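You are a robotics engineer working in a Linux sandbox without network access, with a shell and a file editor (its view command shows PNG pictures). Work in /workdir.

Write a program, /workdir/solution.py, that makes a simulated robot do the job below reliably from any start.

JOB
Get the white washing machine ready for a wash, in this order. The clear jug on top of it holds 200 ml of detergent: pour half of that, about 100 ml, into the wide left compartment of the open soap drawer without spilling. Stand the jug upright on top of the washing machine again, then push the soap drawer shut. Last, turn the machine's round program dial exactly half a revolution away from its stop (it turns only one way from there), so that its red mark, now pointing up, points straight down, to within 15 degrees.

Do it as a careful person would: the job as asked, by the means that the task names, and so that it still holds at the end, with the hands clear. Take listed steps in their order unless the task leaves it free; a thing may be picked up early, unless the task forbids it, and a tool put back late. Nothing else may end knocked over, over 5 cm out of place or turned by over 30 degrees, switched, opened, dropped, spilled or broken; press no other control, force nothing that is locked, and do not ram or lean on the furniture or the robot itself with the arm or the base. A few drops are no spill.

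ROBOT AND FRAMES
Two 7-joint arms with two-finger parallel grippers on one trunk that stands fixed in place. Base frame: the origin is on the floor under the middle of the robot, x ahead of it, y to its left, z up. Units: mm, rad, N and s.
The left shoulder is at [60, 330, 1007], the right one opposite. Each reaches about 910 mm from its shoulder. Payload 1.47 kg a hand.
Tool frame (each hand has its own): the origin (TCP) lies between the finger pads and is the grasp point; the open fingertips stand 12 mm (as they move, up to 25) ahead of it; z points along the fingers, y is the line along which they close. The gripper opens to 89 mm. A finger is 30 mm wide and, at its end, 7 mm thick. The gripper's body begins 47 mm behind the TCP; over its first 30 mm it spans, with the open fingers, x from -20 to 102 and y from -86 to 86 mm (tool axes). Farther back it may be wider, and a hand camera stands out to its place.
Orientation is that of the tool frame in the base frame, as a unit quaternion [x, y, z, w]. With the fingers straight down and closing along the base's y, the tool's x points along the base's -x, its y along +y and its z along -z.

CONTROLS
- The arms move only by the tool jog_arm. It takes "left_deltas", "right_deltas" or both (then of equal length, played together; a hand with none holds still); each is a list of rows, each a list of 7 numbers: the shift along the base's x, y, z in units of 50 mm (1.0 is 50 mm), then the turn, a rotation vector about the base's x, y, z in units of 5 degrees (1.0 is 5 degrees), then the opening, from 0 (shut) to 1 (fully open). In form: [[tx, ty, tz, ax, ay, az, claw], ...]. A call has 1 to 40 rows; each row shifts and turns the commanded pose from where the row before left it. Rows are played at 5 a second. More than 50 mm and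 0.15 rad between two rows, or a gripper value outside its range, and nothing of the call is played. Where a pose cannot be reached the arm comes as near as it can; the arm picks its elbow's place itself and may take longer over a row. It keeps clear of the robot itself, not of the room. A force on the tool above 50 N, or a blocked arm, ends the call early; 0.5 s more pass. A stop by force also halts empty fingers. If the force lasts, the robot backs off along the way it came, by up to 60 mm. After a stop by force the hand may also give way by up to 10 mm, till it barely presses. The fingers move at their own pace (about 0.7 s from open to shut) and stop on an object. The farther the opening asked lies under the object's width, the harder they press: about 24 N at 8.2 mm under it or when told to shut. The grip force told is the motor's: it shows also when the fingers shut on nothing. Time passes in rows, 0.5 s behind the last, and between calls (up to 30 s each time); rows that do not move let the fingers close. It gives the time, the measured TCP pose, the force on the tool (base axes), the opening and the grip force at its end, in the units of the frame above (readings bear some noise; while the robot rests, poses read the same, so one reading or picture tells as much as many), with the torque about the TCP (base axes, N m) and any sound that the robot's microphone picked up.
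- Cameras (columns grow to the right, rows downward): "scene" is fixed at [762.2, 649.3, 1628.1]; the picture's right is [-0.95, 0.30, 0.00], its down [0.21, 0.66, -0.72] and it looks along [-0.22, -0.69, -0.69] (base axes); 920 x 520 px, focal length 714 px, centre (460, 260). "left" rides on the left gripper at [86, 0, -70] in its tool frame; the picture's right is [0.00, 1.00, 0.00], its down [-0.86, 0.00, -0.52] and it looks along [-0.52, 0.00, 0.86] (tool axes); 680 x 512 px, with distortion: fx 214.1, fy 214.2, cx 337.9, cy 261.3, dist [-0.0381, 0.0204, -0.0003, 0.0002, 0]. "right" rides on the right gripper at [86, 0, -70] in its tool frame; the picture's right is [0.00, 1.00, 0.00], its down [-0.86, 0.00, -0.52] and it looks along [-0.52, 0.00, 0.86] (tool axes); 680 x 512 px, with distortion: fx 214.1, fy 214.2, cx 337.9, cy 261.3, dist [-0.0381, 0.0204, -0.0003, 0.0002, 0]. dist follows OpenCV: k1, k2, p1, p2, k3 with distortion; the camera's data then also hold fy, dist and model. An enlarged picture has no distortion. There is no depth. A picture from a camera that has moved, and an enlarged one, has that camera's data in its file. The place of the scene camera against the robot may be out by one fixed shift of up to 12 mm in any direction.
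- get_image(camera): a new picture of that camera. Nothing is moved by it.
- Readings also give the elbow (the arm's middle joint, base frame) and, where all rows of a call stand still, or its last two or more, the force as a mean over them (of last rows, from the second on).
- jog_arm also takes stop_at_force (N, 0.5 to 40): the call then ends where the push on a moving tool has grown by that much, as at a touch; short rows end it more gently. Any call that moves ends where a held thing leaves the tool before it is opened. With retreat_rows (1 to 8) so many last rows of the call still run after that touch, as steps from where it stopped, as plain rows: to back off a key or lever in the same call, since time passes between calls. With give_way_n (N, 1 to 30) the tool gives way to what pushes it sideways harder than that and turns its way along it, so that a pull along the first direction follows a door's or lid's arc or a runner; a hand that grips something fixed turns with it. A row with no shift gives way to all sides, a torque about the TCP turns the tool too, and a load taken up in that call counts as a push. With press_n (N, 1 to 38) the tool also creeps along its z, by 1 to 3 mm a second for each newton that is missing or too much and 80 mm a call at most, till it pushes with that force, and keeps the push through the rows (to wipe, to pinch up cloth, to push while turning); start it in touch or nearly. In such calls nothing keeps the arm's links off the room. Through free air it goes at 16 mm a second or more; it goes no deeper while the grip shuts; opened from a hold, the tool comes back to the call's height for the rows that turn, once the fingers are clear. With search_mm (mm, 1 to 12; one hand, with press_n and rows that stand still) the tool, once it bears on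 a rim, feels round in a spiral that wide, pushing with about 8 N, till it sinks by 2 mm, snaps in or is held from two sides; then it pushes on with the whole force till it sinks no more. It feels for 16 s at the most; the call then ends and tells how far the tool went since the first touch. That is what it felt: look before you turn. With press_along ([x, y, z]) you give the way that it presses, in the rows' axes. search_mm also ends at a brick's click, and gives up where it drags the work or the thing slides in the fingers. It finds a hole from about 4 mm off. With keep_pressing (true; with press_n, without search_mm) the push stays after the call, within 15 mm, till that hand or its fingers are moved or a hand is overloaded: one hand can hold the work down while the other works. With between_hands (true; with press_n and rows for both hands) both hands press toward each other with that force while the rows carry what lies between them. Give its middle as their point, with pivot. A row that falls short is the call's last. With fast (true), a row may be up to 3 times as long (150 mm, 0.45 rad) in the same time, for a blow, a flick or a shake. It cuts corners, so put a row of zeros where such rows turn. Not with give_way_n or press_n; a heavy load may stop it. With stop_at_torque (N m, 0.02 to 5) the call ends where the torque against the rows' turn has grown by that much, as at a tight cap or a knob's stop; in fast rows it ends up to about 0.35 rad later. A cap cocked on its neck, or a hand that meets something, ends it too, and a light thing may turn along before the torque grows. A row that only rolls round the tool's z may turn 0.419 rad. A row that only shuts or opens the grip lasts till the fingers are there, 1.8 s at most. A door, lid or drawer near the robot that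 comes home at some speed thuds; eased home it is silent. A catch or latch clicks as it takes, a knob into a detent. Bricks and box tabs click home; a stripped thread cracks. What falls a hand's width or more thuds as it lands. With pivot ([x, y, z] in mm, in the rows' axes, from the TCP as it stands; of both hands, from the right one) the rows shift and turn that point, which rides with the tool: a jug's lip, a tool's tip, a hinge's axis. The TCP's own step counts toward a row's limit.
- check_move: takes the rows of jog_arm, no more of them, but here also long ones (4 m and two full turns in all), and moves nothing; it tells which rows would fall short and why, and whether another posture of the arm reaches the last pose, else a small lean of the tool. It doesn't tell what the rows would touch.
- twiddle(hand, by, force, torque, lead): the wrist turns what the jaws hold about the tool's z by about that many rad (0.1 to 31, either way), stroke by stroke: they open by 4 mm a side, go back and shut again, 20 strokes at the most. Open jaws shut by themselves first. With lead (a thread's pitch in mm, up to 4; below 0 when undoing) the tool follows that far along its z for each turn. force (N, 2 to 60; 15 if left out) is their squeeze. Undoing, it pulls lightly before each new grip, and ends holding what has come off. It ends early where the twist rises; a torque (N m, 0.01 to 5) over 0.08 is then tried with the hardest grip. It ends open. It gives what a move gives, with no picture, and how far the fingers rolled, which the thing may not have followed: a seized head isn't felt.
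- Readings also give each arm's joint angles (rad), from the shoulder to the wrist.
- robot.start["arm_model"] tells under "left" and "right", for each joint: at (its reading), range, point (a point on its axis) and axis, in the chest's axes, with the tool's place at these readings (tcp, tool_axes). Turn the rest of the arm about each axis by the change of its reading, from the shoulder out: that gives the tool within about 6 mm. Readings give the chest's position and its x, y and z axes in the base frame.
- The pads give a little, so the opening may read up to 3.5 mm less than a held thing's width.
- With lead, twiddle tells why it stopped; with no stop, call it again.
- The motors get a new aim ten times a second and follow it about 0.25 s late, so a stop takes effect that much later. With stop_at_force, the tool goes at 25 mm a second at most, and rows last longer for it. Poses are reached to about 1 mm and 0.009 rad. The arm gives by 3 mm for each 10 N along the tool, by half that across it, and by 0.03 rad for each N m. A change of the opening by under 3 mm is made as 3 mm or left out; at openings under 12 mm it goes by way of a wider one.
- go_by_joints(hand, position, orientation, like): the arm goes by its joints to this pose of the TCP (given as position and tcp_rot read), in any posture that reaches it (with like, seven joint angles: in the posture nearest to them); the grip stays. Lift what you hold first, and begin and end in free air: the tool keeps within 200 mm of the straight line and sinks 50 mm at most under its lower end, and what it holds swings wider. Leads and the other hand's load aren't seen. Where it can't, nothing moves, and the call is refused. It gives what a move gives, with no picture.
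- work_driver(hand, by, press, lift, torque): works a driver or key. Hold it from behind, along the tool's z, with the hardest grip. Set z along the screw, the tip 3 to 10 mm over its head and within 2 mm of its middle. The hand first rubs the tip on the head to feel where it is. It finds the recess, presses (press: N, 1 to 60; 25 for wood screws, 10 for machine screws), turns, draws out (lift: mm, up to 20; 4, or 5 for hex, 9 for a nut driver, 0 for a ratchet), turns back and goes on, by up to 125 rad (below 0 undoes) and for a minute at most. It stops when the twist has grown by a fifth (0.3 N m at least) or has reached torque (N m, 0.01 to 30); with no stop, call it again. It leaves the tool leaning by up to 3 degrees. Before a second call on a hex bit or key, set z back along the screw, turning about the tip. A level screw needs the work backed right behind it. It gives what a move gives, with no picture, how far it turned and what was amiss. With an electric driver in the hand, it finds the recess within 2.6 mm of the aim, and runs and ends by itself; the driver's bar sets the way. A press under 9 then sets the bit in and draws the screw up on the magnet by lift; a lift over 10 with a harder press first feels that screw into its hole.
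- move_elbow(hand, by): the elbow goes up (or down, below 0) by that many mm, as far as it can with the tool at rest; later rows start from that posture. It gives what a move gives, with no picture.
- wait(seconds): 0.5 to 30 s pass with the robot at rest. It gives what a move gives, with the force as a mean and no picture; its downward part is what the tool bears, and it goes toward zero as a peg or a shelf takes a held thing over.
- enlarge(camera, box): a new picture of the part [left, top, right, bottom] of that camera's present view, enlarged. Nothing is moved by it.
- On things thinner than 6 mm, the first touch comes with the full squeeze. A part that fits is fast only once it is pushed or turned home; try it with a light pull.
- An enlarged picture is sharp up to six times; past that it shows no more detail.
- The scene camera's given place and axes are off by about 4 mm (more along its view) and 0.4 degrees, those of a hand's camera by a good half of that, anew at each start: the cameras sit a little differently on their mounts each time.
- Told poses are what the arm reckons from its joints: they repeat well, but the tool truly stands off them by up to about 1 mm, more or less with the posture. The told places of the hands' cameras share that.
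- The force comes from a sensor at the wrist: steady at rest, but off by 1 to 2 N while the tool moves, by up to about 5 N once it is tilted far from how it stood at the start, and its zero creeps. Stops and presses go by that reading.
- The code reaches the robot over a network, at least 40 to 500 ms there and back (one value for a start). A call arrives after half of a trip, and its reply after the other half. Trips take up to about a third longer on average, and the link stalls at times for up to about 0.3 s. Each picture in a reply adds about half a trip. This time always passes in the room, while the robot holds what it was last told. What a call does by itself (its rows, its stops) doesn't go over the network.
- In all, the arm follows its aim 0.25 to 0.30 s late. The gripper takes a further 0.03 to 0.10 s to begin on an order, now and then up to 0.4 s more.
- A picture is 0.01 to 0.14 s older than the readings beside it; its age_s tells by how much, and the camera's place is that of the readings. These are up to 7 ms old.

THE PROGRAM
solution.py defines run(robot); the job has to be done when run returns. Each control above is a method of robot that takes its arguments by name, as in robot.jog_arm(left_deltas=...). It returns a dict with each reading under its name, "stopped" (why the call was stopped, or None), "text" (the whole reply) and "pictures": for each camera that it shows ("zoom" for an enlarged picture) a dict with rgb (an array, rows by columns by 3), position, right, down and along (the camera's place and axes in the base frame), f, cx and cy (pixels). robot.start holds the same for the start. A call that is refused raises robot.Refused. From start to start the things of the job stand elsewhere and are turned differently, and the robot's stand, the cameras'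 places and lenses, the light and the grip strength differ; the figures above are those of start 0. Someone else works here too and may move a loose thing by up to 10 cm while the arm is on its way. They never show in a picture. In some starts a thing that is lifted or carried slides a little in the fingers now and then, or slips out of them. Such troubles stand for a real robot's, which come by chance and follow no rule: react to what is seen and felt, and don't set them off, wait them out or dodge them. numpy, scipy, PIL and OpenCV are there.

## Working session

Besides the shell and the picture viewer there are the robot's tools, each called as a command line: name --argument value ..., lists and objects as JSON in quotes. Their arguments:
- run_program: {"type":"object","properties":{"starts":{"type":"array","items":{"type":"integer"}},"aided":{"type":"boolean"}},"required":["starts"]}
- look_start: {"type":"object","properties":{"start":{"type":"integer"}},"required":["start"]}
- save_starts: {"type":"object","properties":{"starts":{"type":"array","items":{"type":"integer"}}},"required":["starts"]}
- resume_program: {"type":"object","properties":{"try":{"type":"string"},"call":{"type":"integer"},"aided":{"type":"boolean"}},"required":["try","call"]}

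Start 0 reads:
time_s: 0.0
left_position: [357.4, 160.3, 1093.5]
left_tcp_rot: [0.0, 1.0, 0.0, 0.0]
left_wrist_force: [0.0, 0.0, 0.0]
left_wrist_torque: [0.0, 0.0, 0.0]
left_finger_gap: 88.7
left_grip_force: 0.1
left_joint angles: [1.096, -0.515, -0.428, 2.108, -0.206, 1.508, -2.409]
left_elbow: [32.9, 431.0, 1285.9]
right_position: [363.9, -145.1, 1094.0]
right_tcp_rot: [0.001, 1.0, 0.001, 0.0]
right_wrist_force: [0.0, 0.0, 0.0]
right_wrist_torque: [0.0, 0.0, 0.0]
right_finger_gap: 88.7
right_grip_force: 0.0
right_joint angles: [1.021, -0.447, -0.363, 2.075, -0.154, 1.487, -2.438]
right_elbow: [33.1, -410.0, 1292.1]
chest position: [0.1, 0.0, 1007.0]
chest axes: [[1.0, -0.0002, 0.0], [0.0002, 1.0, 0.0], [0.0, 0.0, 1.0]]
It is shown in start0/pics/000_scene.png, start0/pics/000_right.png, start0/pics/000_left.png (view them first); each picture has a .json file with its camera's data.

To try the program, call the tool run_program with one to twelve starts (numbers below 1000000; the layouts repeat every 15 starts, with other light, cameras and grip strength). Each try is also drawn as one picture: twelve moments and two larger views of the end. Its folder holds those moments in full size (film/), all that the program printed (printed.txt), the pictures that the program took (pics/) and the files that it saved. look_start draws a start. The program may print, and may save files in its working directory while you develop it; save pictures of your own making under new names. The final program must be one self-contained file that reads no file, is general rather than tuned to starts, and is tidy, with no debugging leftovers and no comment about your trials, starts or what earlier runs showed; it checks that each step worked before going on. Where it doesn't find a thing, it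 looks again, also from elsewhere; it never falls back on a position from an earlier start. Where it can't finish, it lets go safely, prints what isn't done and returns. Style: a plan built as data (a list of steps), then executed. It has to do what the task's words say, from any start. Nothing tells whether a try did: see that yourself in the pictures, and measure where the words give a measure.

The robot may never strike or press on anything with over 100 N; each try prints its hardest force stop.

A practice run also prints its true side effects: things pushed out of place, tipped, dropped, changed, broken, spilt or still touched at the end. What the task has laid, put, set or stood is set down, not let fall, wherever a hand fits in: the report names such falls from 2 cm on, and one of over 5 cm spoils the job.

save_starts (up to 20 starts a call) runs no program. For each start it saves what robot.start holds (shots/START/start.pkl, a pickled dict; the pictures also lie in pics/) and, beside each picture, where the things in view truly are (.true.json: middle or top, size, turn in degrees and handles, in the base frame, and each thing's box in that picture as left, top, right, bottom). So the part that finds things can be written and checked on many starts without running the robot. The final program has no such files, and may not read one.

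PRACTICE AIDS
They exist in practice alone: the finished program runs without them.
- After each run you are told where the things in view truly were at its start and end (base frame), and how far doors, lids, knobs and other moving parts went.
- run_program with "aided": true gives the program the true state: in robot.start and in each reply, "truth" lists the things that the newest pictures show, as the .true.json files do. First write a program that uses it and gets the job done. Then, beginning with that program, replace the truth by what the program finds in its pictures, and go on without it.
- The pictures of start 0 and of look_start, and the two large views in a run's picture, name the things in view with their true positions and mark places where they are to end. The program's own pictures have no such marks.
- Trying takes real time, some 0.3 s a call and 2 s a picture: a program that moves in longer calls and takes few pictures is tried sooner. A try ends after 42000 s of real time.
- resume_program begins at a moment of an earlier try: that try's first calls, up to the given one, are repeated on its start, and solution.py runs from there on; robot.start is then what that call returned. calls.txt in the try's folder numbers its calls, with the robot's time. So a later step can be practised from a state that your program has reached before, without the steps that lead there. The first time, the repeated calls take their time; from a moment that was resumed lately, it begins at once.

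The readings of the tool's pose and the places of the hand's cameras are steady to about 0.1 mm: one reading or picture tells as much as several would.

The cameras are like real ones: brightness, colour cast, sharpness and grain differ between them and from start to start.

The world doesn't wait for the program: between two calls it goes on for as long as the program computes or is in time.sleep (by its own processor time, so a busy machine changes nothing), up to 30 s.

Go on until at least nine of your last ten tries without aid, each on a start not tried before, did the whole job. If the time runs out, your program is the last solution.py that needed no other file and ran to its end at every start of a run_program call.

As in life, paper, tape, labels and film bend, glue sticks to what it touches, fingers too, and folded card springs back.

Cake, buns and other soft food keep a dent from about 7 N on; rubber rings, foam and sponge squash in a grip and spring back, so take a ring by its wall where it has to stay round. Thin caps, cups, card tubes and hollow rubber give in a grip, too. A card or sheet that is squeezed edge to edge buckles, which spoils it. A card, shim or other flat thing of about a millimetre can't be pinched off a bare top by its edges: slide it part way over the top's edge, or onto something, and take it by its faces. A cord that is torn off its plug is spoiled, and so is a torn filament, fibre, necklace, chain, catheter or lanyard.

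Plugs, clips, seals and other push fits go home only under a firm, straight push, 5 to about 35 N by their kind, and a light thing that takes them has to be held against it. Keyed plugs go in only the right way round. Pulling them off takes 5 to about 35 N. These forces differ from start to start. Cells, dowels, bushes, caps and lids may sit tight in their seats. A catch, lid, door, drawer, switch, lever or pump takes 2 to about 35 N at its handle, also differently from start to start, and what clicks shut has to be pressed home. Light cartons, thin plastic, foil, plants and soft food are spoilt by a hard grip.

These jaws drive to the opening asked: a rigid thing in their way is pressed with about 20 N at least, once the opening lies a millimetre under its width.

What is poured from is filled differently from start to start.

```bash
cd /workdir; ls -laR . | head -50; cat start0/pics/*.json; nproc; free -g; python3 -c "import cv2, scipy, numpy, sys; print(cv2.__version__, scipy.__version__, numpy.__version__, sys.version)"
```

```text
.:
total 16
drwxr-xr-x  4 agent agent 4096 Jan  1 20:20 .
drwxr-xr-x 22 root  root  4096 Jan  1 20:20 ..
drwxr-xr-x  2 agent agent 4096 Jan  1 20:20 pics
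drwxr-xr-x  3 agent agent 4096 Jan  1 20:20 start0

./pics:
total 8
drwxr-xr-x 2 agent agent 4096 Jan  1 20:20 .
drwxr-xr-x 4 agent agent 4096 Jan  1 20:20 ..

./start0:
total 12
drwxr-xr-x 3 agent agent 4096 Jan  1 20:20 .
drwxr-xr-x 4 agent agent 4096 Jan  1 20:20 ..
drwxr-xr-x 2 agent agent 4096 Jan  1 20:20 pics

./start0/pics:
total 1608
drwxr-xr-x 2 agent agent   4096 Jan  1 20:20 .
drwxr-xr-x 3 agent agent   4096 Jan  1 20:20 ..
-rw-r--r-- 1 agent agent    274 Jan  1  1970 000_left.json
-rw-r--r-- 1 agent agent 480932 Jan  1  1970 000_left.png
-rw-r--r-- 1 agent agent    274 Jan  1  1970 000_right.json
-rw-r--r-- 1 agent agent 402343 Jan  1  1970 000_right.png
-rw-r--r-- 1 agent agent    194 Jan  1  1970 000_scene.json
-rw-r--r-- 1 agent agent 736796 Jan  1  1970 000_scene.png
{"position": [271.3, 161.7, 1163.5], "right": [0.0022, 1.0, -0.0004], "down": [0.8567, -0.0017, 0.5158], "along": [0.5158, -0.0015, -0.8567], "f": 214.1, "cx": 337.9, "cy": 261.3, "fy": 214.2, "dist": [-0.0381, 0.0204, -0.0003, 0.0002, 0], "model": "radial", "age_s": 0.021}{"position": [278.7, -144.8, 1164.0], "right": [0.0032, 1.0, 0.0009], "down": [0.8565, -0.0032, 0.5162], "along": [0.5162, -0.0009, -0.8565], "f": 214.1, "cx": 337.9, "cy": 261.3, "fy": 214.2, "dist": [-0.0381, 0.0204, -0.0003, 0.0002, 0], "model": "radial", "age_s": 0.021}{"position": [762.2, 649.3, 1628.1], "right": [-0.9526, 0.3043, 0.0], "down": [0.21, 0.6575, -0.7236], "along": [-0.2202, -0.6892, -0.6903], "f": 714.3, "cx": 460.0, "cy": 260.0, "age_s": 0.063}2
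               total        used        free      shared  buff/cache   available
Mem:               3           0           3           0           0           3
Swap:              0           0           0
4.12.0 1.16.1 2.3.5 3.13.15 (main, Aug  5 2026, 12:25:43) [GCC 15.3.0]
```

View /workdir/start0/pics/000_scene.png

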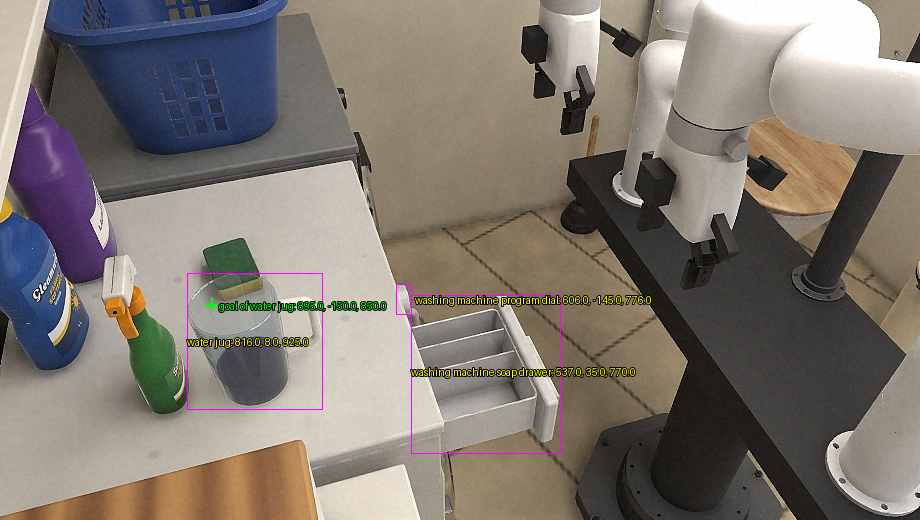

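View /workdir/start0/pics/000_right.png

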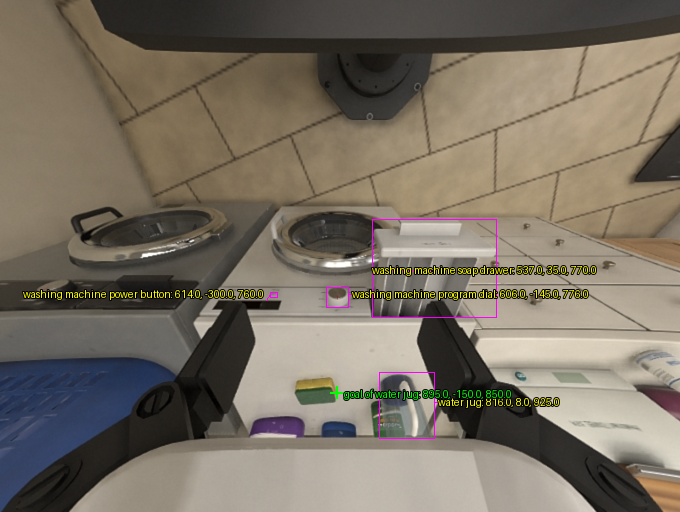

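View /workdir/start0/pics/000_left.png

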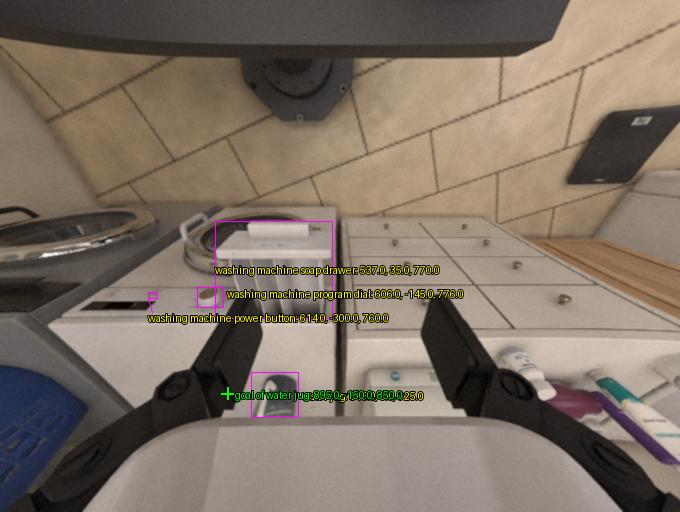

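save_starts --starts '[0,1,2,3,4,5,6,7,8,9,10,11,12,13,14]'

```text
shots/0: start.pkl, pics/000_scene.true.json, pics/000_right.true.json, pics/000_left.true.json
shots/1: start.pkl, pics/000_scene.true.json, pics/000_right.true.json, pics/000_left.true.json
shots/2: start.pkl, pics/000_scene.true.json, pics/000_right.true.json, pics/000_left.true.json
shots/3: start.pkl, pics/000_scene.true.json, pics/000_right.true.json, pics/000_left.true.json
shots/4: start.pkl, pics/000_scene.true.json, pics/000_right.true.json, pics/000_left.true.json
shots/5: start.pkl, pics/000_scene.true.json, pics/000_right.true.json, pics/000_left.true.json
shots/6: start.pkl, pics/000_scene.true.json, pics/000_right.true.json, pics/000_left.true.json
shots/7: start.pkl, pics/000_scene.true.json, pics/000_right.true.json, pics/000_left.true.json
shots/8: start.pkl, pics/000_scene.true.json, pics/000_right.true.json, pics/000_left.true.json
shots/9: start.pkl, pics/000_scene.true.json, pics/000_right.true.json, pics/000_left.true.json
shots/10: start.pkl, pics/000_scene.true.json, pics/000_right.true.json, pics/000_left.true.json
shots/11: start.pkl, pics/000_scene.true.json, pics/000_right.true.json, pics/000_left.true.json
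shots/12: start.pkl, pics/000_scene.true.json, pics/000_right.true.json, pics/000_left.true.json
shots/13: start.pkl, pics/000_scene.true.json, pics/000_right.true.json, pics/000_left.true.json
shots/14: start.pkl, pics/000_scene.true.json, pics/000_right.true.json, pics/000_left.true.json
```

```bash
cd /workdir; ls shots/0 shots/0/pics; cat shots/0/pics/000_scene.true.json; echo; cat shots/0/pics/000_right.true.json; echo; python3 -c "
import pickle
d=pickle.load(open('shots/0/start.pkl','rb'))
for k,v in d.items():
    if k=='pictures':
        for c,p in v.items(): print(c,{kk:(vv.shape if kk=='rgb' else vv) for kk,vv in p.items()})
    else: print(k,':',v)
"
```

```text
shots/0:
pics
start.pkl

shots/0/pics:
000_left.json
000_left.png
000_left.true.json
000_right.json
000_right.png
000_right.true.json
000_scene.json
000_scene.png
000_scene.true.json
{"time_s": 0.0, "things": [{"name": "water jug", "centre": [816.0, 8.0, 925.0], "size": [150.0, 101.0, 150.0], "yaw": -177.0, "tilt": 0, "foot_top_z": [850.0, 1000.0], "box": [187, 273, 322, 409]}, {"name": "washing machine soap drawer", "centre": [537.0, 35.0, 770.0], "handles": [[432.0, 40.0, 751.0]], "moves": "slides", "axis": [-1.0, 0.0, 0.0], "now": 160.0, "shut_open": [0.0, 200.0], "box": [411, 295, 560, 453]}, {"name": "washing machine top", "top": [895.0, -150.0, 850.0], "size": [580.0, 530.0], "yaw": -90.0}, {"name": "washing machine program dial", "centre": [606.0, -145.0, 776.0], "handles": [[604.0, -145.0, 776.0]], "moves": "turns", "axis": [1.0, 0.0, 0.0], "pivot": [616.0, -145.0, 776.0], "now": 0.0, "shut_open": [0.0, 315.0], "box": [396, 284, 411, 314]}, {"name": "washing machine power button", "centre": [614.0, -300.0, 760.0], "handles": [[612.0, -300.0, 760.0]], "moves": "slides", "axis": [1.0, 0.0, 0.0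], "now": -0.0, "shut_open": [0.0, 2.0]}]}
{"time_s": 0.0, "things": [{"name": "water jug", "centre": [816.0, 8.0, 925.0], "size": [150.0, 101.0, 150.0], "yaw": -177.0, "tilt": 0, "foot_top_z": [850.0, 1000.0], "box": [379, 372, 434, 438]}, {"name": "washing machine soap drawer", "centre": [537.0, 35.0, 770.0], "handles": [[432.0, 40.0, 751.0]], "moves": "slides", "axis": [-1.0, 0.0, 0.0], "now": 160.0, "shut_open": [0.0, 200.0], "box": [372, 219, 496, 317]}, {"name": "washing machine top", "top": [895.0, -150.0, 850.0], "size": [580.0, 530.0], "yaw": -90.0}, {"name": "washing machine program dial", "centre": [606.0, -145.0, 776.0], "handles": [[604.0, -145.0, 776.0]], "moves": "turns", "axis": [1.0, 0.0, 0.0], "pivot": [616.0, -145.0, 776.0], "now": 0.0, "shut_open": [0.0, 315.0], "box": [326, 287, 348, 307]}, {"name": "washing machine power button", "centre": [614.0, -300.0, 760.0], "handles": [[612.0, -300.0, 760.0]], "moves": "slides", "axis": [1.0, 0.0, 0.0], "now": -0.0, "shut_open": [0.0, 2.0], "box": [270, 292, 277, 297]}]}
stopped : None
text : time_s: 0.0
left_position: [357.4, 160.3, 1093.5]
left_tcp_rot: [0.0, 1.0, 0.0, 0.0]
left_wrist_force: [0.0, 0.0, 0.0]
left_wrist_torque: [0.0, 0.0, 0.0]
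left_finger_gap: 88.7
left_grip_force: 0.1
left_joint angles: [1.096, -0.515, -0.428, 2.108, -0.206, 1.508, -2.409]
left_elbow: [32.9, 431.0, 1285.9]
right_position: [363.9, -145.1, 1094.0]
right_tcp_rot: [0.001, 1.0, 0.001, 0.0]
right_wrist_force: [0.0, 0.0, 0.0]
right_wrist_torque: [0.0, 0.0, 0.0]
right_finger_gap: 88.7
right_grip_force: 0.0
right_joint angles: [1.021, -0.447, -0.363, 2.075, -0.154, 1.487, -2.438]
right_elbow: [33.1, -410.0, 1292.1]
chest position: [0.1, 0.0, 1007.0]
chest axes: [[1.0, -0.0002, 0.0], [0.0002, 1.0, 0.0], [0.0, 0.0, 1.0]]
time_s : 0.0
left_position : [357.4, 160.3, 1093.5]
left_tcp_rot : [0.0, 1.0, 0.0, 0.0]
left_wrist_force : [0.0, 0.0, 0.0]
left_wrist_torque : [0.0, 0.0, 0.0]
left_finger_gap : 88.7
left_grip_force : 0.1
left_joint angles : [1.096, -0.515, -0.428, 2.108, -0.206, 1.508, -2.409]
left_elbow : [32.9, 431.0, 1285.9]
right_position : [363.9, -145.1, 1094.0]
right_tcp_rot : [0.001, 1.0, 0.001, 0.0]
right_wrist_force : [0.0, 0.0, 0.0]
right_wrist_torque : [0.0, 0.0, 0.0]
right_finger_gap : 88.7
right_grip_force : 0.0
right_joint angles : [1.021, -0.447, -0.363, 2.075, -0.154, 1.487, -2.438]
right_elbow : [33.1, -410.0, 1292.1]
chest position : [0.1, 0.0, 1007.0]
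chest axes : [[1.0, -0.0002, 0.0], [0.0002, 1.0, 0.0], [0.0, 0.0, 1.0]]
scene {'position': array([ 762.2,  649.3, 1628.1]), 'right': array([-0.9526,  0.3043,  0.    ]), 'down': array([ 0.21  ,  0.6575, -0.7236]), 'along': array([-0.2202, -0.6892, -0.6903]), 'f': 714.3, 'cx': 460.0, 'cy': 260.0, 'age_s': 0.063, 'rgb': (520, 920, 3)}
right {'position': array([ 278.7, -144.8, 1164. ]), 'right': array([3.2e-03, 1.0e+00, 9.0e-04]), 'down': array([ 0.8565, -0.0032,  0.5162]), 'along': array([ 0.5162, -0.0009, -0.8565]), 'f': 214.1, 'cx': 337.9, 'cy': 261.3, 'fy': 214.2, 'dist': array([-0.0381,  0.0204, -0.0003,  0.0002,  0.    ]), 'model': 'radial', 'age_s': 0.021, 'rgb': (512, 680, 3)}
left {'position': array([ 271.3,  161.7, 1163.5]), 'right': array([ 2.2e-03,  1.0e+00, -4.0e-04]), 'down': array([ 0.8567, -0.0017,  0.5158]), 'along': array([ 0.5158, -0.0015, -0.8567]), 'f': 214.1, 'cx': 337.9, 'cy': 261.3, 'fy': 214.2, 'dist': array([-0.0381,  0.0204, -0.0003,  0.0002,  0.    ]), 'model': 'radial', 'age_s': 0.021, 'rgb': (512, 680, 3)}
arm_model : {'left': {'at': [1.09676, -0.51435, -0.42726, 2.10923, -0.20577, 1.50866, -2.40943], 'range': [[-3.05433, 3.05433], [-2.02458, 2.05949], [-3.05433, 3.05433], [-0.05236, 3.15905], [-3.05433, 3.05433], [-1.65806, 3.10669], [-3.05433, 3.05433]], 'point': [[60.0, 330.0, 0.0], [60.0, 330.0, 0.0], [-5.8, 458.3, 255.1], [32.5, 431.2, 278.6], [300.8, 211.3, 333.1], [300.8, 211.3, 333.1], [357.4, 160.4, 236.1]], 'axis': [[0.0, 0.0, -1.0], [0.8898, 0.4564, 0.0], [0.2246, -0.4378, -0.8706], [0.6451, 0.7364, -0.2039], [-0.7422, 0.6673, 0.0619], [0.6686, 0.7436, 0.0], [-0.0002, 0.0001, 1.0]], 'slides': [False, False, False, False, False, False, False], 'tcp': [357.4, 160.4, 86.3], 'tool_axes': [[-1.0, 0.0001, -0.0002], [0.0001, 1.0, -0.0001], [0.0002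, -0.0001, -1.0]]}, 'right': {'at': [1.02084, -0.44715, -0.3639, 2.07485, -0.15446, 1.48772, -2.43805], 'range': [[-3.05433, 3.05433], [-2.02458, 2.05949], [-3.05433, 3.05433], [-0.05236, 3.15905], [-3.05433, 3.05433], [-1.65806, 3.10669], [-3.05433, 3.05433]], 'point': [[60.0, -330.0, 0.0], [60.0, -330.0, 0.0], [-6.2, -438.0, 264.2], [32.9, -410.0, 285.4], [305.8, -194.4, 333.7], [305.8, -194.4, 333.7], [363.8, -145.2, 236.8]], 'axis': [[0.0, 0.0, 1.0], [-0.8526, 0.5226, 0.0], [-0.2259, -0.3686, 0.9017], [-0.6291, 0.762, 0.1538], [0.7604, 0.6443, -0.0818], [-0.6464, 0.763, 0.0005], [0.0006, 0.0011, -1.0]], 'slides': [False, False, False, False, False, False, False], 'tcp': [363.9, -145.0, 87.0], 'tool_axes': [[-1.0, 0.0007, -0.0006], [0.0007, 1.0, 0.0012], [0.0006, 0.0011, -1.0]]}}
```

```bash
cd /workdir; mkdir -p work; cat > work/overview.py <<'E'
import pickle, json, numpy as np, cv2
from PIL import Image
for s in range(15):
    d=pickle.load(open(f'shots/{s}/start.pkl','rb'))
    th={}
    for c in ['scene','left','right']:
        for t in json.load(open(f'shots/{s}/pics/000_{c}.true.json'))['things']:
            th[t['name']]=t
    print(s, 'L',d['left_position'],'R',d['right_position'],'chest',d['chest position'],'cam',d['scene']['position'],d['scene']['along'],d['scene']['f'], d['left']['f'])
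    for n,t in th.items():
        print('    ',n,{k:v for k,v in t.items() if k not in('name','box','moves')})
for k in range(3):
    ims=[pickle.load(open(f'shots/{s}/start.pkl','rb'))['scene']['rgb'] for s in range(k*6,min(15,k*6+6))]
    while len(ims)<6: ims.append(np.zeros_like(ims[0]))
    Image.fromarray(np.vstack([np.hstack(ims[i:i+2]) for i in (0,2,4)])).save(f'work/ov{k}.png')
E
python3 work/overview.py
```

```text
Traceback (most recent call last):
  File "/workdir/work/overview.py", line 9, in <module>
    print(s, 'L',d['left_position'],'R',d['right_position'],'chest',d['chest position'],'cam',d['scene']['position'],d['scene']['along'],d['scene']['f'], d['left']['f'])
                                                                                              ~^^^^^^^^^
KeyError: 'scene'
```

```bash
cd /workdir; sed -i "s/d\['scene'\]/d['pictures']['scene']/g; s/d\['left'\]/d['pictures']['left']/g; s/))\['scene'\]/))['pictures']['scene']/" work/overview.py; python3 work/overview.py
```

```text
0 L [357.4, 160.3, 1093.5] R [363.9, -145.1, 1094.0] chest [0.1, 0.0, 1007.0] cam [ 762.2  649.3 1628.1] [-0.2202 -0.6892 -0.6903] 714.3 214.1
     water jug {'centre': [816.0, 8.0, 925.0], 'size': [150.0, 101.0, 150.0], 'yaw': -177.0, 'tilt': 0, 'foot_top_z': [850.0, 1000.0]}
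     washing machine soap drawer {'centre': [537.0, 35.0, 770.0], 'handles': [[432.0, 40.0, 751.0]], 'axis': [-1.0, 0.0, 0.0], 'now': 160.0, 'shut_open': [0.0, 200.0]}
     washing machine top {'top': [895.0, -150.0, 850.0], 'size': [580.0, 530.0], 'yaw': -90.0}
     washing machine program dial {'centre': [606.0, -145.0, 776.0], 'handles': [[604.0, -145.0, 776.0]], 'axis': [1.0, 0.0, 0.0], 'pivot': [616.0, -145.0, 776.0], 'now': 0.0, 'shut_open': [0.0, 315.0]}
     washing machine power button {'centre': [614.0, -300.0, 760.0], 'handles': [[612.0, -300.0, 760.0]], 'axis': [1.0, 0.0, 0.0], 'now': -0.0, 'shut_open': [0.0, 2.0]}
1 L [364.7, 142.2, 1179.7] R [357.0, -160.1, 1105.3] chest [-0.2, -0.0, 1007.0] cam [ 714.5 -702.2 1802.6] [-0.1613  0.6572 -0.7363] 714.3 214.1
     water jug {'centre': [735.0, 48.0, 925.0], 'size': [150.0, 101.0, 150.0], 'yaw': 133.0, 'tilt': 0, 'foot_top_z': [850.0, 1000.0]}
     washing machine soap drawer {'centre': [537.0, 85.0, 770.0], 'handles': [[432.0, 90.0, 751.0]], 'axis': [-1.0, 0.0, 0.0], 'now': 160.0, 'shut_open': [0.0, 200.0]}
     washing machine top {'top': [895.0, -100.0, 850.0], 'size': [580.0, 530.0], 'yaw': -90.0}
     washing machine program dial {'centre': [606.0, -95.0, 776.0], 'handles': [[604.0, -95.0, 776.0]], 'axis': [1.0, 0.0, 0.0], 'pivot': [616.0, -95.0, 776.0], 'now': 0.0, 'shut_open': [0.0, 315.0]}
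     washing machine power button {'centre': [614.0, -250.0, 760.0], 'handles': [[612.0, -250.0, 760.0]], 'axis': [1.0, 0.0, 0.0], 'now': -0.0, 'shut_open': [0.0, 2.0]}
2 L [341.8, 191.2, 1160.2] R [375.3, -112.3, 1157.4] chest [0.1, -0.0, 1007.2] cam [ 684.7  734.5 1565. ] [-0.2037 -0.7575 -0.6203] 714.3 214.1
     water jug {'centre': [758.0, 55.0, 925.0], 'size': [150.0, 101.0, 150.0], 'yaw': 113.0, 'tilt': 0, 'foot_top_z': [850.0, 1000.0]}
     washing machine soap drawer {'centre': [487.0, 86.0, 770.0], 'handles': [[382.0, 90.0, 751.0]], 'axis': [-1.0, 0.0, 0.0], 'now': 160.0, 'shut_open': [0.0, 200.0]}
     washing machine top {'top': [845.0, -100.0, 850.0], 'size': [580.0, 530.0], 'yaw': -90.0}
     washing machine program dial {'centre': [556.0, -95.0, 776.0], 'handles': [[554.0, -95.0, 776.0]], 'axis': [1.0, 0.0, 0.0], 'pivot': [566.0, -95.0, 776.0], 'now': 0.0, 'shut_open': [0.0, 315.0]}
3 L [360.0, 154.1, 1090.3] R [362.4, -148.5, 1140.4] chest [-0.0, -0.2, 1007.1] cam [ 539.2  622.8 1688. ] [-0.0384 -0.6464 -0.7621] 714.3 214.1
     water jug {'centre': [708.0, -63.0, 925.0], 'size': [150.0, 101.0, 150.0], 'yaw': 4.0, 'tilt': 0, 'foot_top_z': [850.0, 1000.0]}
     washing machine soap drawer {'centre': [537.0, 85.0, 770.0], 'handles': [[432.0, 90.0, 751.0]], 'axis': [-1.0, 0.0, 0.0], 'now': 160.0, 'shut_open': [0.0, 200.0]}
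     washing machine top {'top': [895.0, -100.0, 850.0], 'size': [580.0, 530.0], 'yaw': -90.0}
     washing machine program dial {'centre': [606.0, -95.0, 776.0], 'handles': [[604.0, -95.0, 776.0]], 'axis': [1.0, 0.0, 0.0], 'pivot': [616.0, -95.0, 776.0], 'now': 0.0, 'shut_open': [0.0, 315.0]}
4 L [376.5, 109.6, 1160.9] R [351.3, -173.0, 1138.5] chest [-0.1, 0.1, 1007.0] cam [ 388.9  696.1 1519.7] [ 0.0034 -0.7972 -0.6037] 714.3 214.1
     water jug {'centre': [626.0, -30.0, 925.0], 'size': [150.0, 101.0, 150.0], 'yaw': 42.0, 'tilt': 0, 'foot_top_z': [850.0, 1000.0]}
     washing machine soap drawer {'centre': [437.0, 35.0, 770.0], 'handles': [[332.0, 40.0, 751.0]], 'axis': [-1.0, 0.0, 0.0], 'now': 160.0, 'shut_open': [0.0, 200.0]}
     washing machine top {'top': [795.0, -150.0, 850.0], 'size': [580.0, 530.0], 'yaw': -90.0}
     washing machine program dial {'centre': [506.0, -145.0, 776.0], 'handles': [[504.0, -145.0, 776.0]], 'axis': [1.0, 0.0, 0.0], 'pivot': [516.0, -145.0, 776.0], 'now': 0.0, 'shut_open': [0.0, 315.0]}
     washing machine power button {'centre': [514.0, -300.0, 760.0], 'handles': [[512.0, -300.0, 760.0]], 'axis': [1.0, 0.0, 0.0], 'now': -0.0, 'shut_open': [0.0, 2.0]}
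5 L [356.0, 162.5, 1176.2] R [345.0, -185.0, 1163.6] chest [0.1, 0.1, 1006.9] cam [ 697.1  692.8 2073.5] [-0.1681 -0.5536 -0.8157] 714.3 214.1
     water jug {'centre': [645.0, -111.0, 925.0], 'size': [150.0, 101.0, 150.0], 'yaw': 148.0, 'tilt': 0, 'foot_top_z': [850.0, 1000.0]}
     washing machine soap drawer {'centre': [487.0, 36.0, 770.0], 'handles': [[382.0, 40.0, 751.0]], 'axis': [-1.0, 0.0, 0.0], 'now': 160.0, 'shut_open': [0.0, 200.0]}
     washing machine top {'top': [845.0, -150.0, 850.0], 'size': [580.0, 530.0], 'yaw': -90.0}
     washing machine program dial {'centre': [556.0, -145.0, 776.0], 'handles': [[554.0, -145.0, 776.0]], 'axis': [1.0, 0.0, 0.0], 'pivot': [566.0, -145.0, 776.0], 'now': 0.0, 'shut_open': [0.0, 315.0]}
6 L [329.7, 211.3, 1166.0] R [368.2, -133.1, 1169.4] chest [-0.0, -0.1, 1007.1] cam [ 609.2  727.5 1636.9] [-0.093  -0.6662 -0.74  ] 714.3 214.1
     water jug {'centre': [757.0, 104.0, 925.0], 'size': [150.0, 101.0, 150.0], 'yaw': -170.0, 'tilt': 0, 'foot_top_z': [850.0, 1000.0]}
     washing machine soap drawer {'centre': [537.0, 135.0, 770.0], 'handles': [[432.0, 140.0, 751.0]], 'axis': [-1.0, 0.0, 0.0], 'now': 160.0, 'shut_open': [0.0, 200.0]}
     washing machine top {'top': [895.0, -50.0, 850.0], 'size': [580.0, 530.0], 'yaw': -90.0}
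     washing machine program dial {'centre': [606.0, -45.0, 776.0], 'handles': [[604.0, -45.0, 776.0]], 'axis': [1.0, 0.0, 0.0], 'pivot': [616.0, -45.0, 776.0], 'now': 0.0, 'shut_open': [0.0, 315.0]}
7 L [351.1, 173.2, 1152.5] R [379.6, -95.2, 1079.3] chest [0.2, -0.0, 1006.9] cam [ 614.5  624.5 1698.6] [-0.1433 -0.6097 -0.7796] 714.3 214.1
     water jug {'centre': [637.0, 29.0, 925.0], 'size': [150.0, 101.0, 150.0], 'yaw': 139.0, 'tilt': 0, 'foot_top_z': [850.0, 1000.0]}
     washing machine soap drawer {'centre': [487.0, 86.0, 770.0], 'handles': [[382.0, 90.0, 751.0]], 'axis': [-1.0, 0.0, 0.0], 'now': 160.0, 'shut_open': [0.0, 200.0]}
     washing machine top {'top': [845.0, -100.0, 850.0], 'size': [580.0, 530.0], 'yaw': -90.0}
     washing machine program dial {'centre': [556.0, -95.0, 776.0], 'handles': [[554.0, -95.0, 776.0]], 'axis': [1.0, 0.0, 0.0], 'pivot': [566.0, -95.0, 776.0], 'now': 0.0, 'shut_open': [0.0, 315.0]}
     washing machine power button {'centre': [564.0, -250.0, 760.0], 'handles': [[562.0, -250.0, 760.0]], 'axis': [1.0, 0.0, 0.0], 'now': -0.0, 'shut_open': [0.0, 2.0]}
8 L [350.4, 175.9, 1175.3] R [378.1, -101.7, 1160.2] chest [-0.0, 0.0, 1007.0] cam [ 558.7  683.4 1630.6] [-0.0792 -0.6829 -0.7262] 714.3 214.1
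     water jug {'centre': [783.0, 21.0, 925.0], 'size': [150.0, 101.0, 150.0], 'yaw': -86.0, 'tilt': 0, 'foot_top_z': [850.0, 1000.0]}
     washing machine soap drawer {'centre': [487.0, 85.0, 770.0], 'handles': [[382.0, 90.0, 751.0]], 'axis': [-1.0, 0.0, 0.0], 'now': 160.0, 'shut_open': [0.0, 200.0]}
     washing machine top {'top': [845.0, -100.0, 850.0], 'size': [580.0, 530.0], 'yaw': -90.0}
     washing machine program dial {'centre': [556.0, -95.0, 776.0], 'handles': [[554.0, -95.0, 776.0]], 'axis': [1.0, 0.0, 0.0], 'pivot': [566.0, -95.0, 776.0], 'now': 0.0, 'shut_open': [0.0, 315.0]}
9 L [398.5, 234.7, 1104.1] R [373.1, -120.0, 1111.1] chest [0.3, -0.0, 1006.9] cam [ 644.1  777.7 1556.3] [-0.1273 -0.7655 -0.6307] 714.3 214.1
     water jug {'centre': [777.0, 64.0, 925.0], 'size': [150.0, 101.0, 150.0], 'yaw': 108.0, 'tilt': 0, 'foot_top_z': [850.0, 1000.0]}
     washing machine soap drawer {'centre': [537.0, 85.0, 770.0], 'handles': [[432.0, 90.0, 751.0]], 'axis': [-1.0, 0.0, 0.0], 'now': 160.0, 'shut_open': [0.0, 200.0]}
     washing machine top {'top': [895.0, -100.0, 850.0], 'size': [580.0, 530.0], 'yaw': -90.0}
     washing machine program dial {'centre': [606.0, -95.0, 776.0], 'handles': [[604.0, -95.0, 776.0]], 'axis': [1.0, 0.0, 0.0], 'pivot': [616.0, -95.0, 776.0], 'now': 0.0, 'shut_open': [0.0, 315.0]}
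     washing machine power button {'centre': [614.0, -250.0, 760.0], 'handles': [[612.0, -250.0, 760.0]], 'axis': [1.0, 0.0, 0.0], 'now': -0.0, 'shut_open': [0.0, 2.0]}
10 L [369.0, 131.0, 1132.7] R [358.7, -157.4, 1131.1] chest [0.1, 0.0, 1007.0] cam [ 648.3 -881.5 1690.8] [-0.0847  0.7624 -0.6415] 714.3 214.1
     water jug {'centre': [813.0, -48.0, 925.0], 'size': [150.0, 101.0, 150.0], 'yaw': 82.0, 'tilt': 0, 'foot_top_z': [850.0, 1000.0]}
     washing machine soap drawer {'centre': [537.0, 35.0, 770.0], 'handles': [[432.0, 40.0, 751.0]], 'axis': [-1.0, 0.0, 0.0], 'now': 160.0, 'shut_open': [0.0, 200.0]}
     washing machine top {'top': [895.0, -150.0, 850.0], 'size': [580.0, 530.0], 'yaw': -90.0}
     washing machine program dial {'centre': [606.0, -145.0, 776.0], 'handles': [[604.0, -145.0, 776.0]], 'axis': [1.0, 0.0, 0.0], 'pivot': [616.0, -145.0, 776.0], 'now': 0.0, 'shut_open': [0.0, 315.0]}
11 L [408.4, 217.7, 1087.3] R [385.5, -67.3, 1104.7] chest [-0.1, -0.0, 1006.9] cam [ 293.  -672.6 1718. ] [ 0.1771  0.7021 -0.6897] 714.3 214.1
     water jug {'centre': [733.0, 54.0, 925.0], 'size': [150.0, 101.0, 150.0], 'yaw': 85.0, 'tilt': 0, 'foot_top_z': [850.0, 1000.0]}
     washing machine soap drawer {'centre': [487.0, 135.0, 770.0], 'handles': [[382.0, 140.0, 751.0]], 'axis': [-1.0, 0.0, 0.0], 'now': 160.0, 'shut_open': [0.0, 200.0]}
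     washing machine top {'top': [845.0, -50.0, 850.0], 'size': [580.0, 530.0], 'yaw': -90.0}
     washing machine program dial {'centre': [556.0, -45.0, 776.0], 'handles': [[554.0, -45.0, 776.0]], 'axis': [1.0, 0.0, 0.0], 'pivot': [566.0, -45.0, 776.0], 'now': 0.0, 'shut_open': [0.0, 315.0]}
     washing machine power button {'centre': [564.0, -200.0, 760.0], 'handles': [[562.0, -200.0, 760.0]], 'axis': [1.0, 0.0, 0.0], 'now': -0.0, 'shut_open': [0.0, 2.0]}
     towel warmer button {'centre': [732.0, 400.0, 868.0], 'handles': [[729.0, 400.0, 868.0]], 'axis': [1.0, 0.0, 0.0], 'now': -0.0, 'shut_open': [0.0, 3.0]}
12 L [362.8, 145.9, 1106.3] R [374.3, -114.9, 1163.6] chest [0.0, 0.0, 1007.0] cam [ 491.8  605.5 1705.7] [-0.02   -0.5883 -0.8084] 714.3 214.1
     water jug {'centre': [762.0, 48.0, 925.0], 'size': [150.0, 101.0, 150.0], 'yaw': -72.0, 'tilt': 0, 'foot_top_z': [850.0, 1000.0]}
     washing machine soap drawer {'centre': [487.0, 85.0, 770.0], 'handles': [[382.0, 90.0, 751.0]], 'axis': [-1.0, 0.0, 0.0], 'now': 160.0, 'shut_open': [0.0, 200.0]}
     washing machine top {'top': [845.0, -100.0, 850.0], 'size': [580.0, 530.0], 'yaw': -90.0}
     washing machine program dial {'centre': [556.0, -95.0, 776.0], 'handles': [[554.0, -95.0, 776.0]], 'axis': [1.0, 0.0, 0.0], 'pivot': [566.0, -95.0, 776.0], 'now': 0.0, 'shut_open': [0.0, 315.0]}
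13 L [416.5, 201.3, 1155.7] R [361.7, -148.2, 1135.2] chest [0.0, 0.1, 1006.8] cam [ 487.2 -927.3 2063.4] [ 0.0123  0.6599 -0.7513] 714.3 214.1
     water jug {'centre': [687.0, 57.0, 925.0], 'size': [150.0, 101.0, 150.0], 'yaw': -23.0, 'tilt': 0, 'foot_top_z': [850.0, 1000.0]}
     washing machine soap drawer {'centre': [487.0, 85.0, 770.0], 'handles': [[382.0, 90.0, 751.0]], 'axis': [-1.0, 0.0, 0.0], 'now': 160.0, 'shut_open': [0.0, 200.0]}
     washing machine top {'top': [845.0, -100.0, 850.0], 'size': [580.0, 530.0], 'yaw': -90.0}
     washing machine program dial {'centre': [556.0, -95.0, 776.0], 'handles': [[554.0, -95.0, 776.0]], 'axis': [1.0, 0.0, 0.0], 'pivot': [566.0, -95.0, 776.0], 'now': 0.0, 'shut_open': [0.0, 315.0]}
     washing machine power button {'centre': [564.0, -250.0, 760.0], 'handles': [[562.0, -250.0, 760.0]], 'axis': [1.0, 0.0, 0.0], 'now': -0.0, 'shut_open': [0.0, 2.0]}
14 L [344.3, 188.2, 1113.5] R [384.3, -74.8, 1101.0] chest [0.1, 0.0, 1007.0] cam [ 652.7  706.4 1658.8] [-0.2152 -0.6521 -0.7269] 714.3 214.1
     water jug {'centre': [673.0, 104.0, 925.0], 'size': [150.0, 101.0, 150.0], 'yaw': 129.0, 'tilt': 0, 'foot_top_z': [850.0, 1000.0]}
     washing machine soap drawer {'centre': [437.0, 135.0, 770.0], 'handles': [[332.0, 140.0, 751.0]], 'axis': [-1.0, 0.0, 0.0], 'now': 160.0, 'shut_open': [0.0, 200.0]}
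     washing machine top {'top': [795.0, -50.0, 850.0], 'size': [580.0, 530.0], 'yaw': -90.0}
     washing machine program dial {'centre': [506.0, -45.0, 776.0], 'handles': [[504.0, -45.0, 776.0]], 'axis': [1.0, 0.0, 0.0], 'pivot': [516.0, -45.0, 776.0], 'now': 0.0, 'shut_open': [0.0, 315.0]}
     washing machine power button {'centre': [514.0, -200.0, 760.0], 'handles': [[512.0, -200.0, 760.0]], 'axis': [1.0, 0.0, 0.0], 'now': -0.0, 'shut_open': [0.0, 2.0]}
     washing machine start button {'centre': [514.0, -305.0, 760.0], 'handles': [[512.0, -305.0, 760.0]], 'axis': [1.0, 0.0, 0.0], 'now': -0.0, 'shut_open': [0.0, 2.0]}
     sponge {'centre': [750.0, -100.0, 866.0], 'corners': [[787.0, -139.0, 853.0], [772.0, -51.0, 853.0], [713.0, -61.0, 853.0], [728.0, -149.0, 867.0]], 'top_z': 882.0}
```

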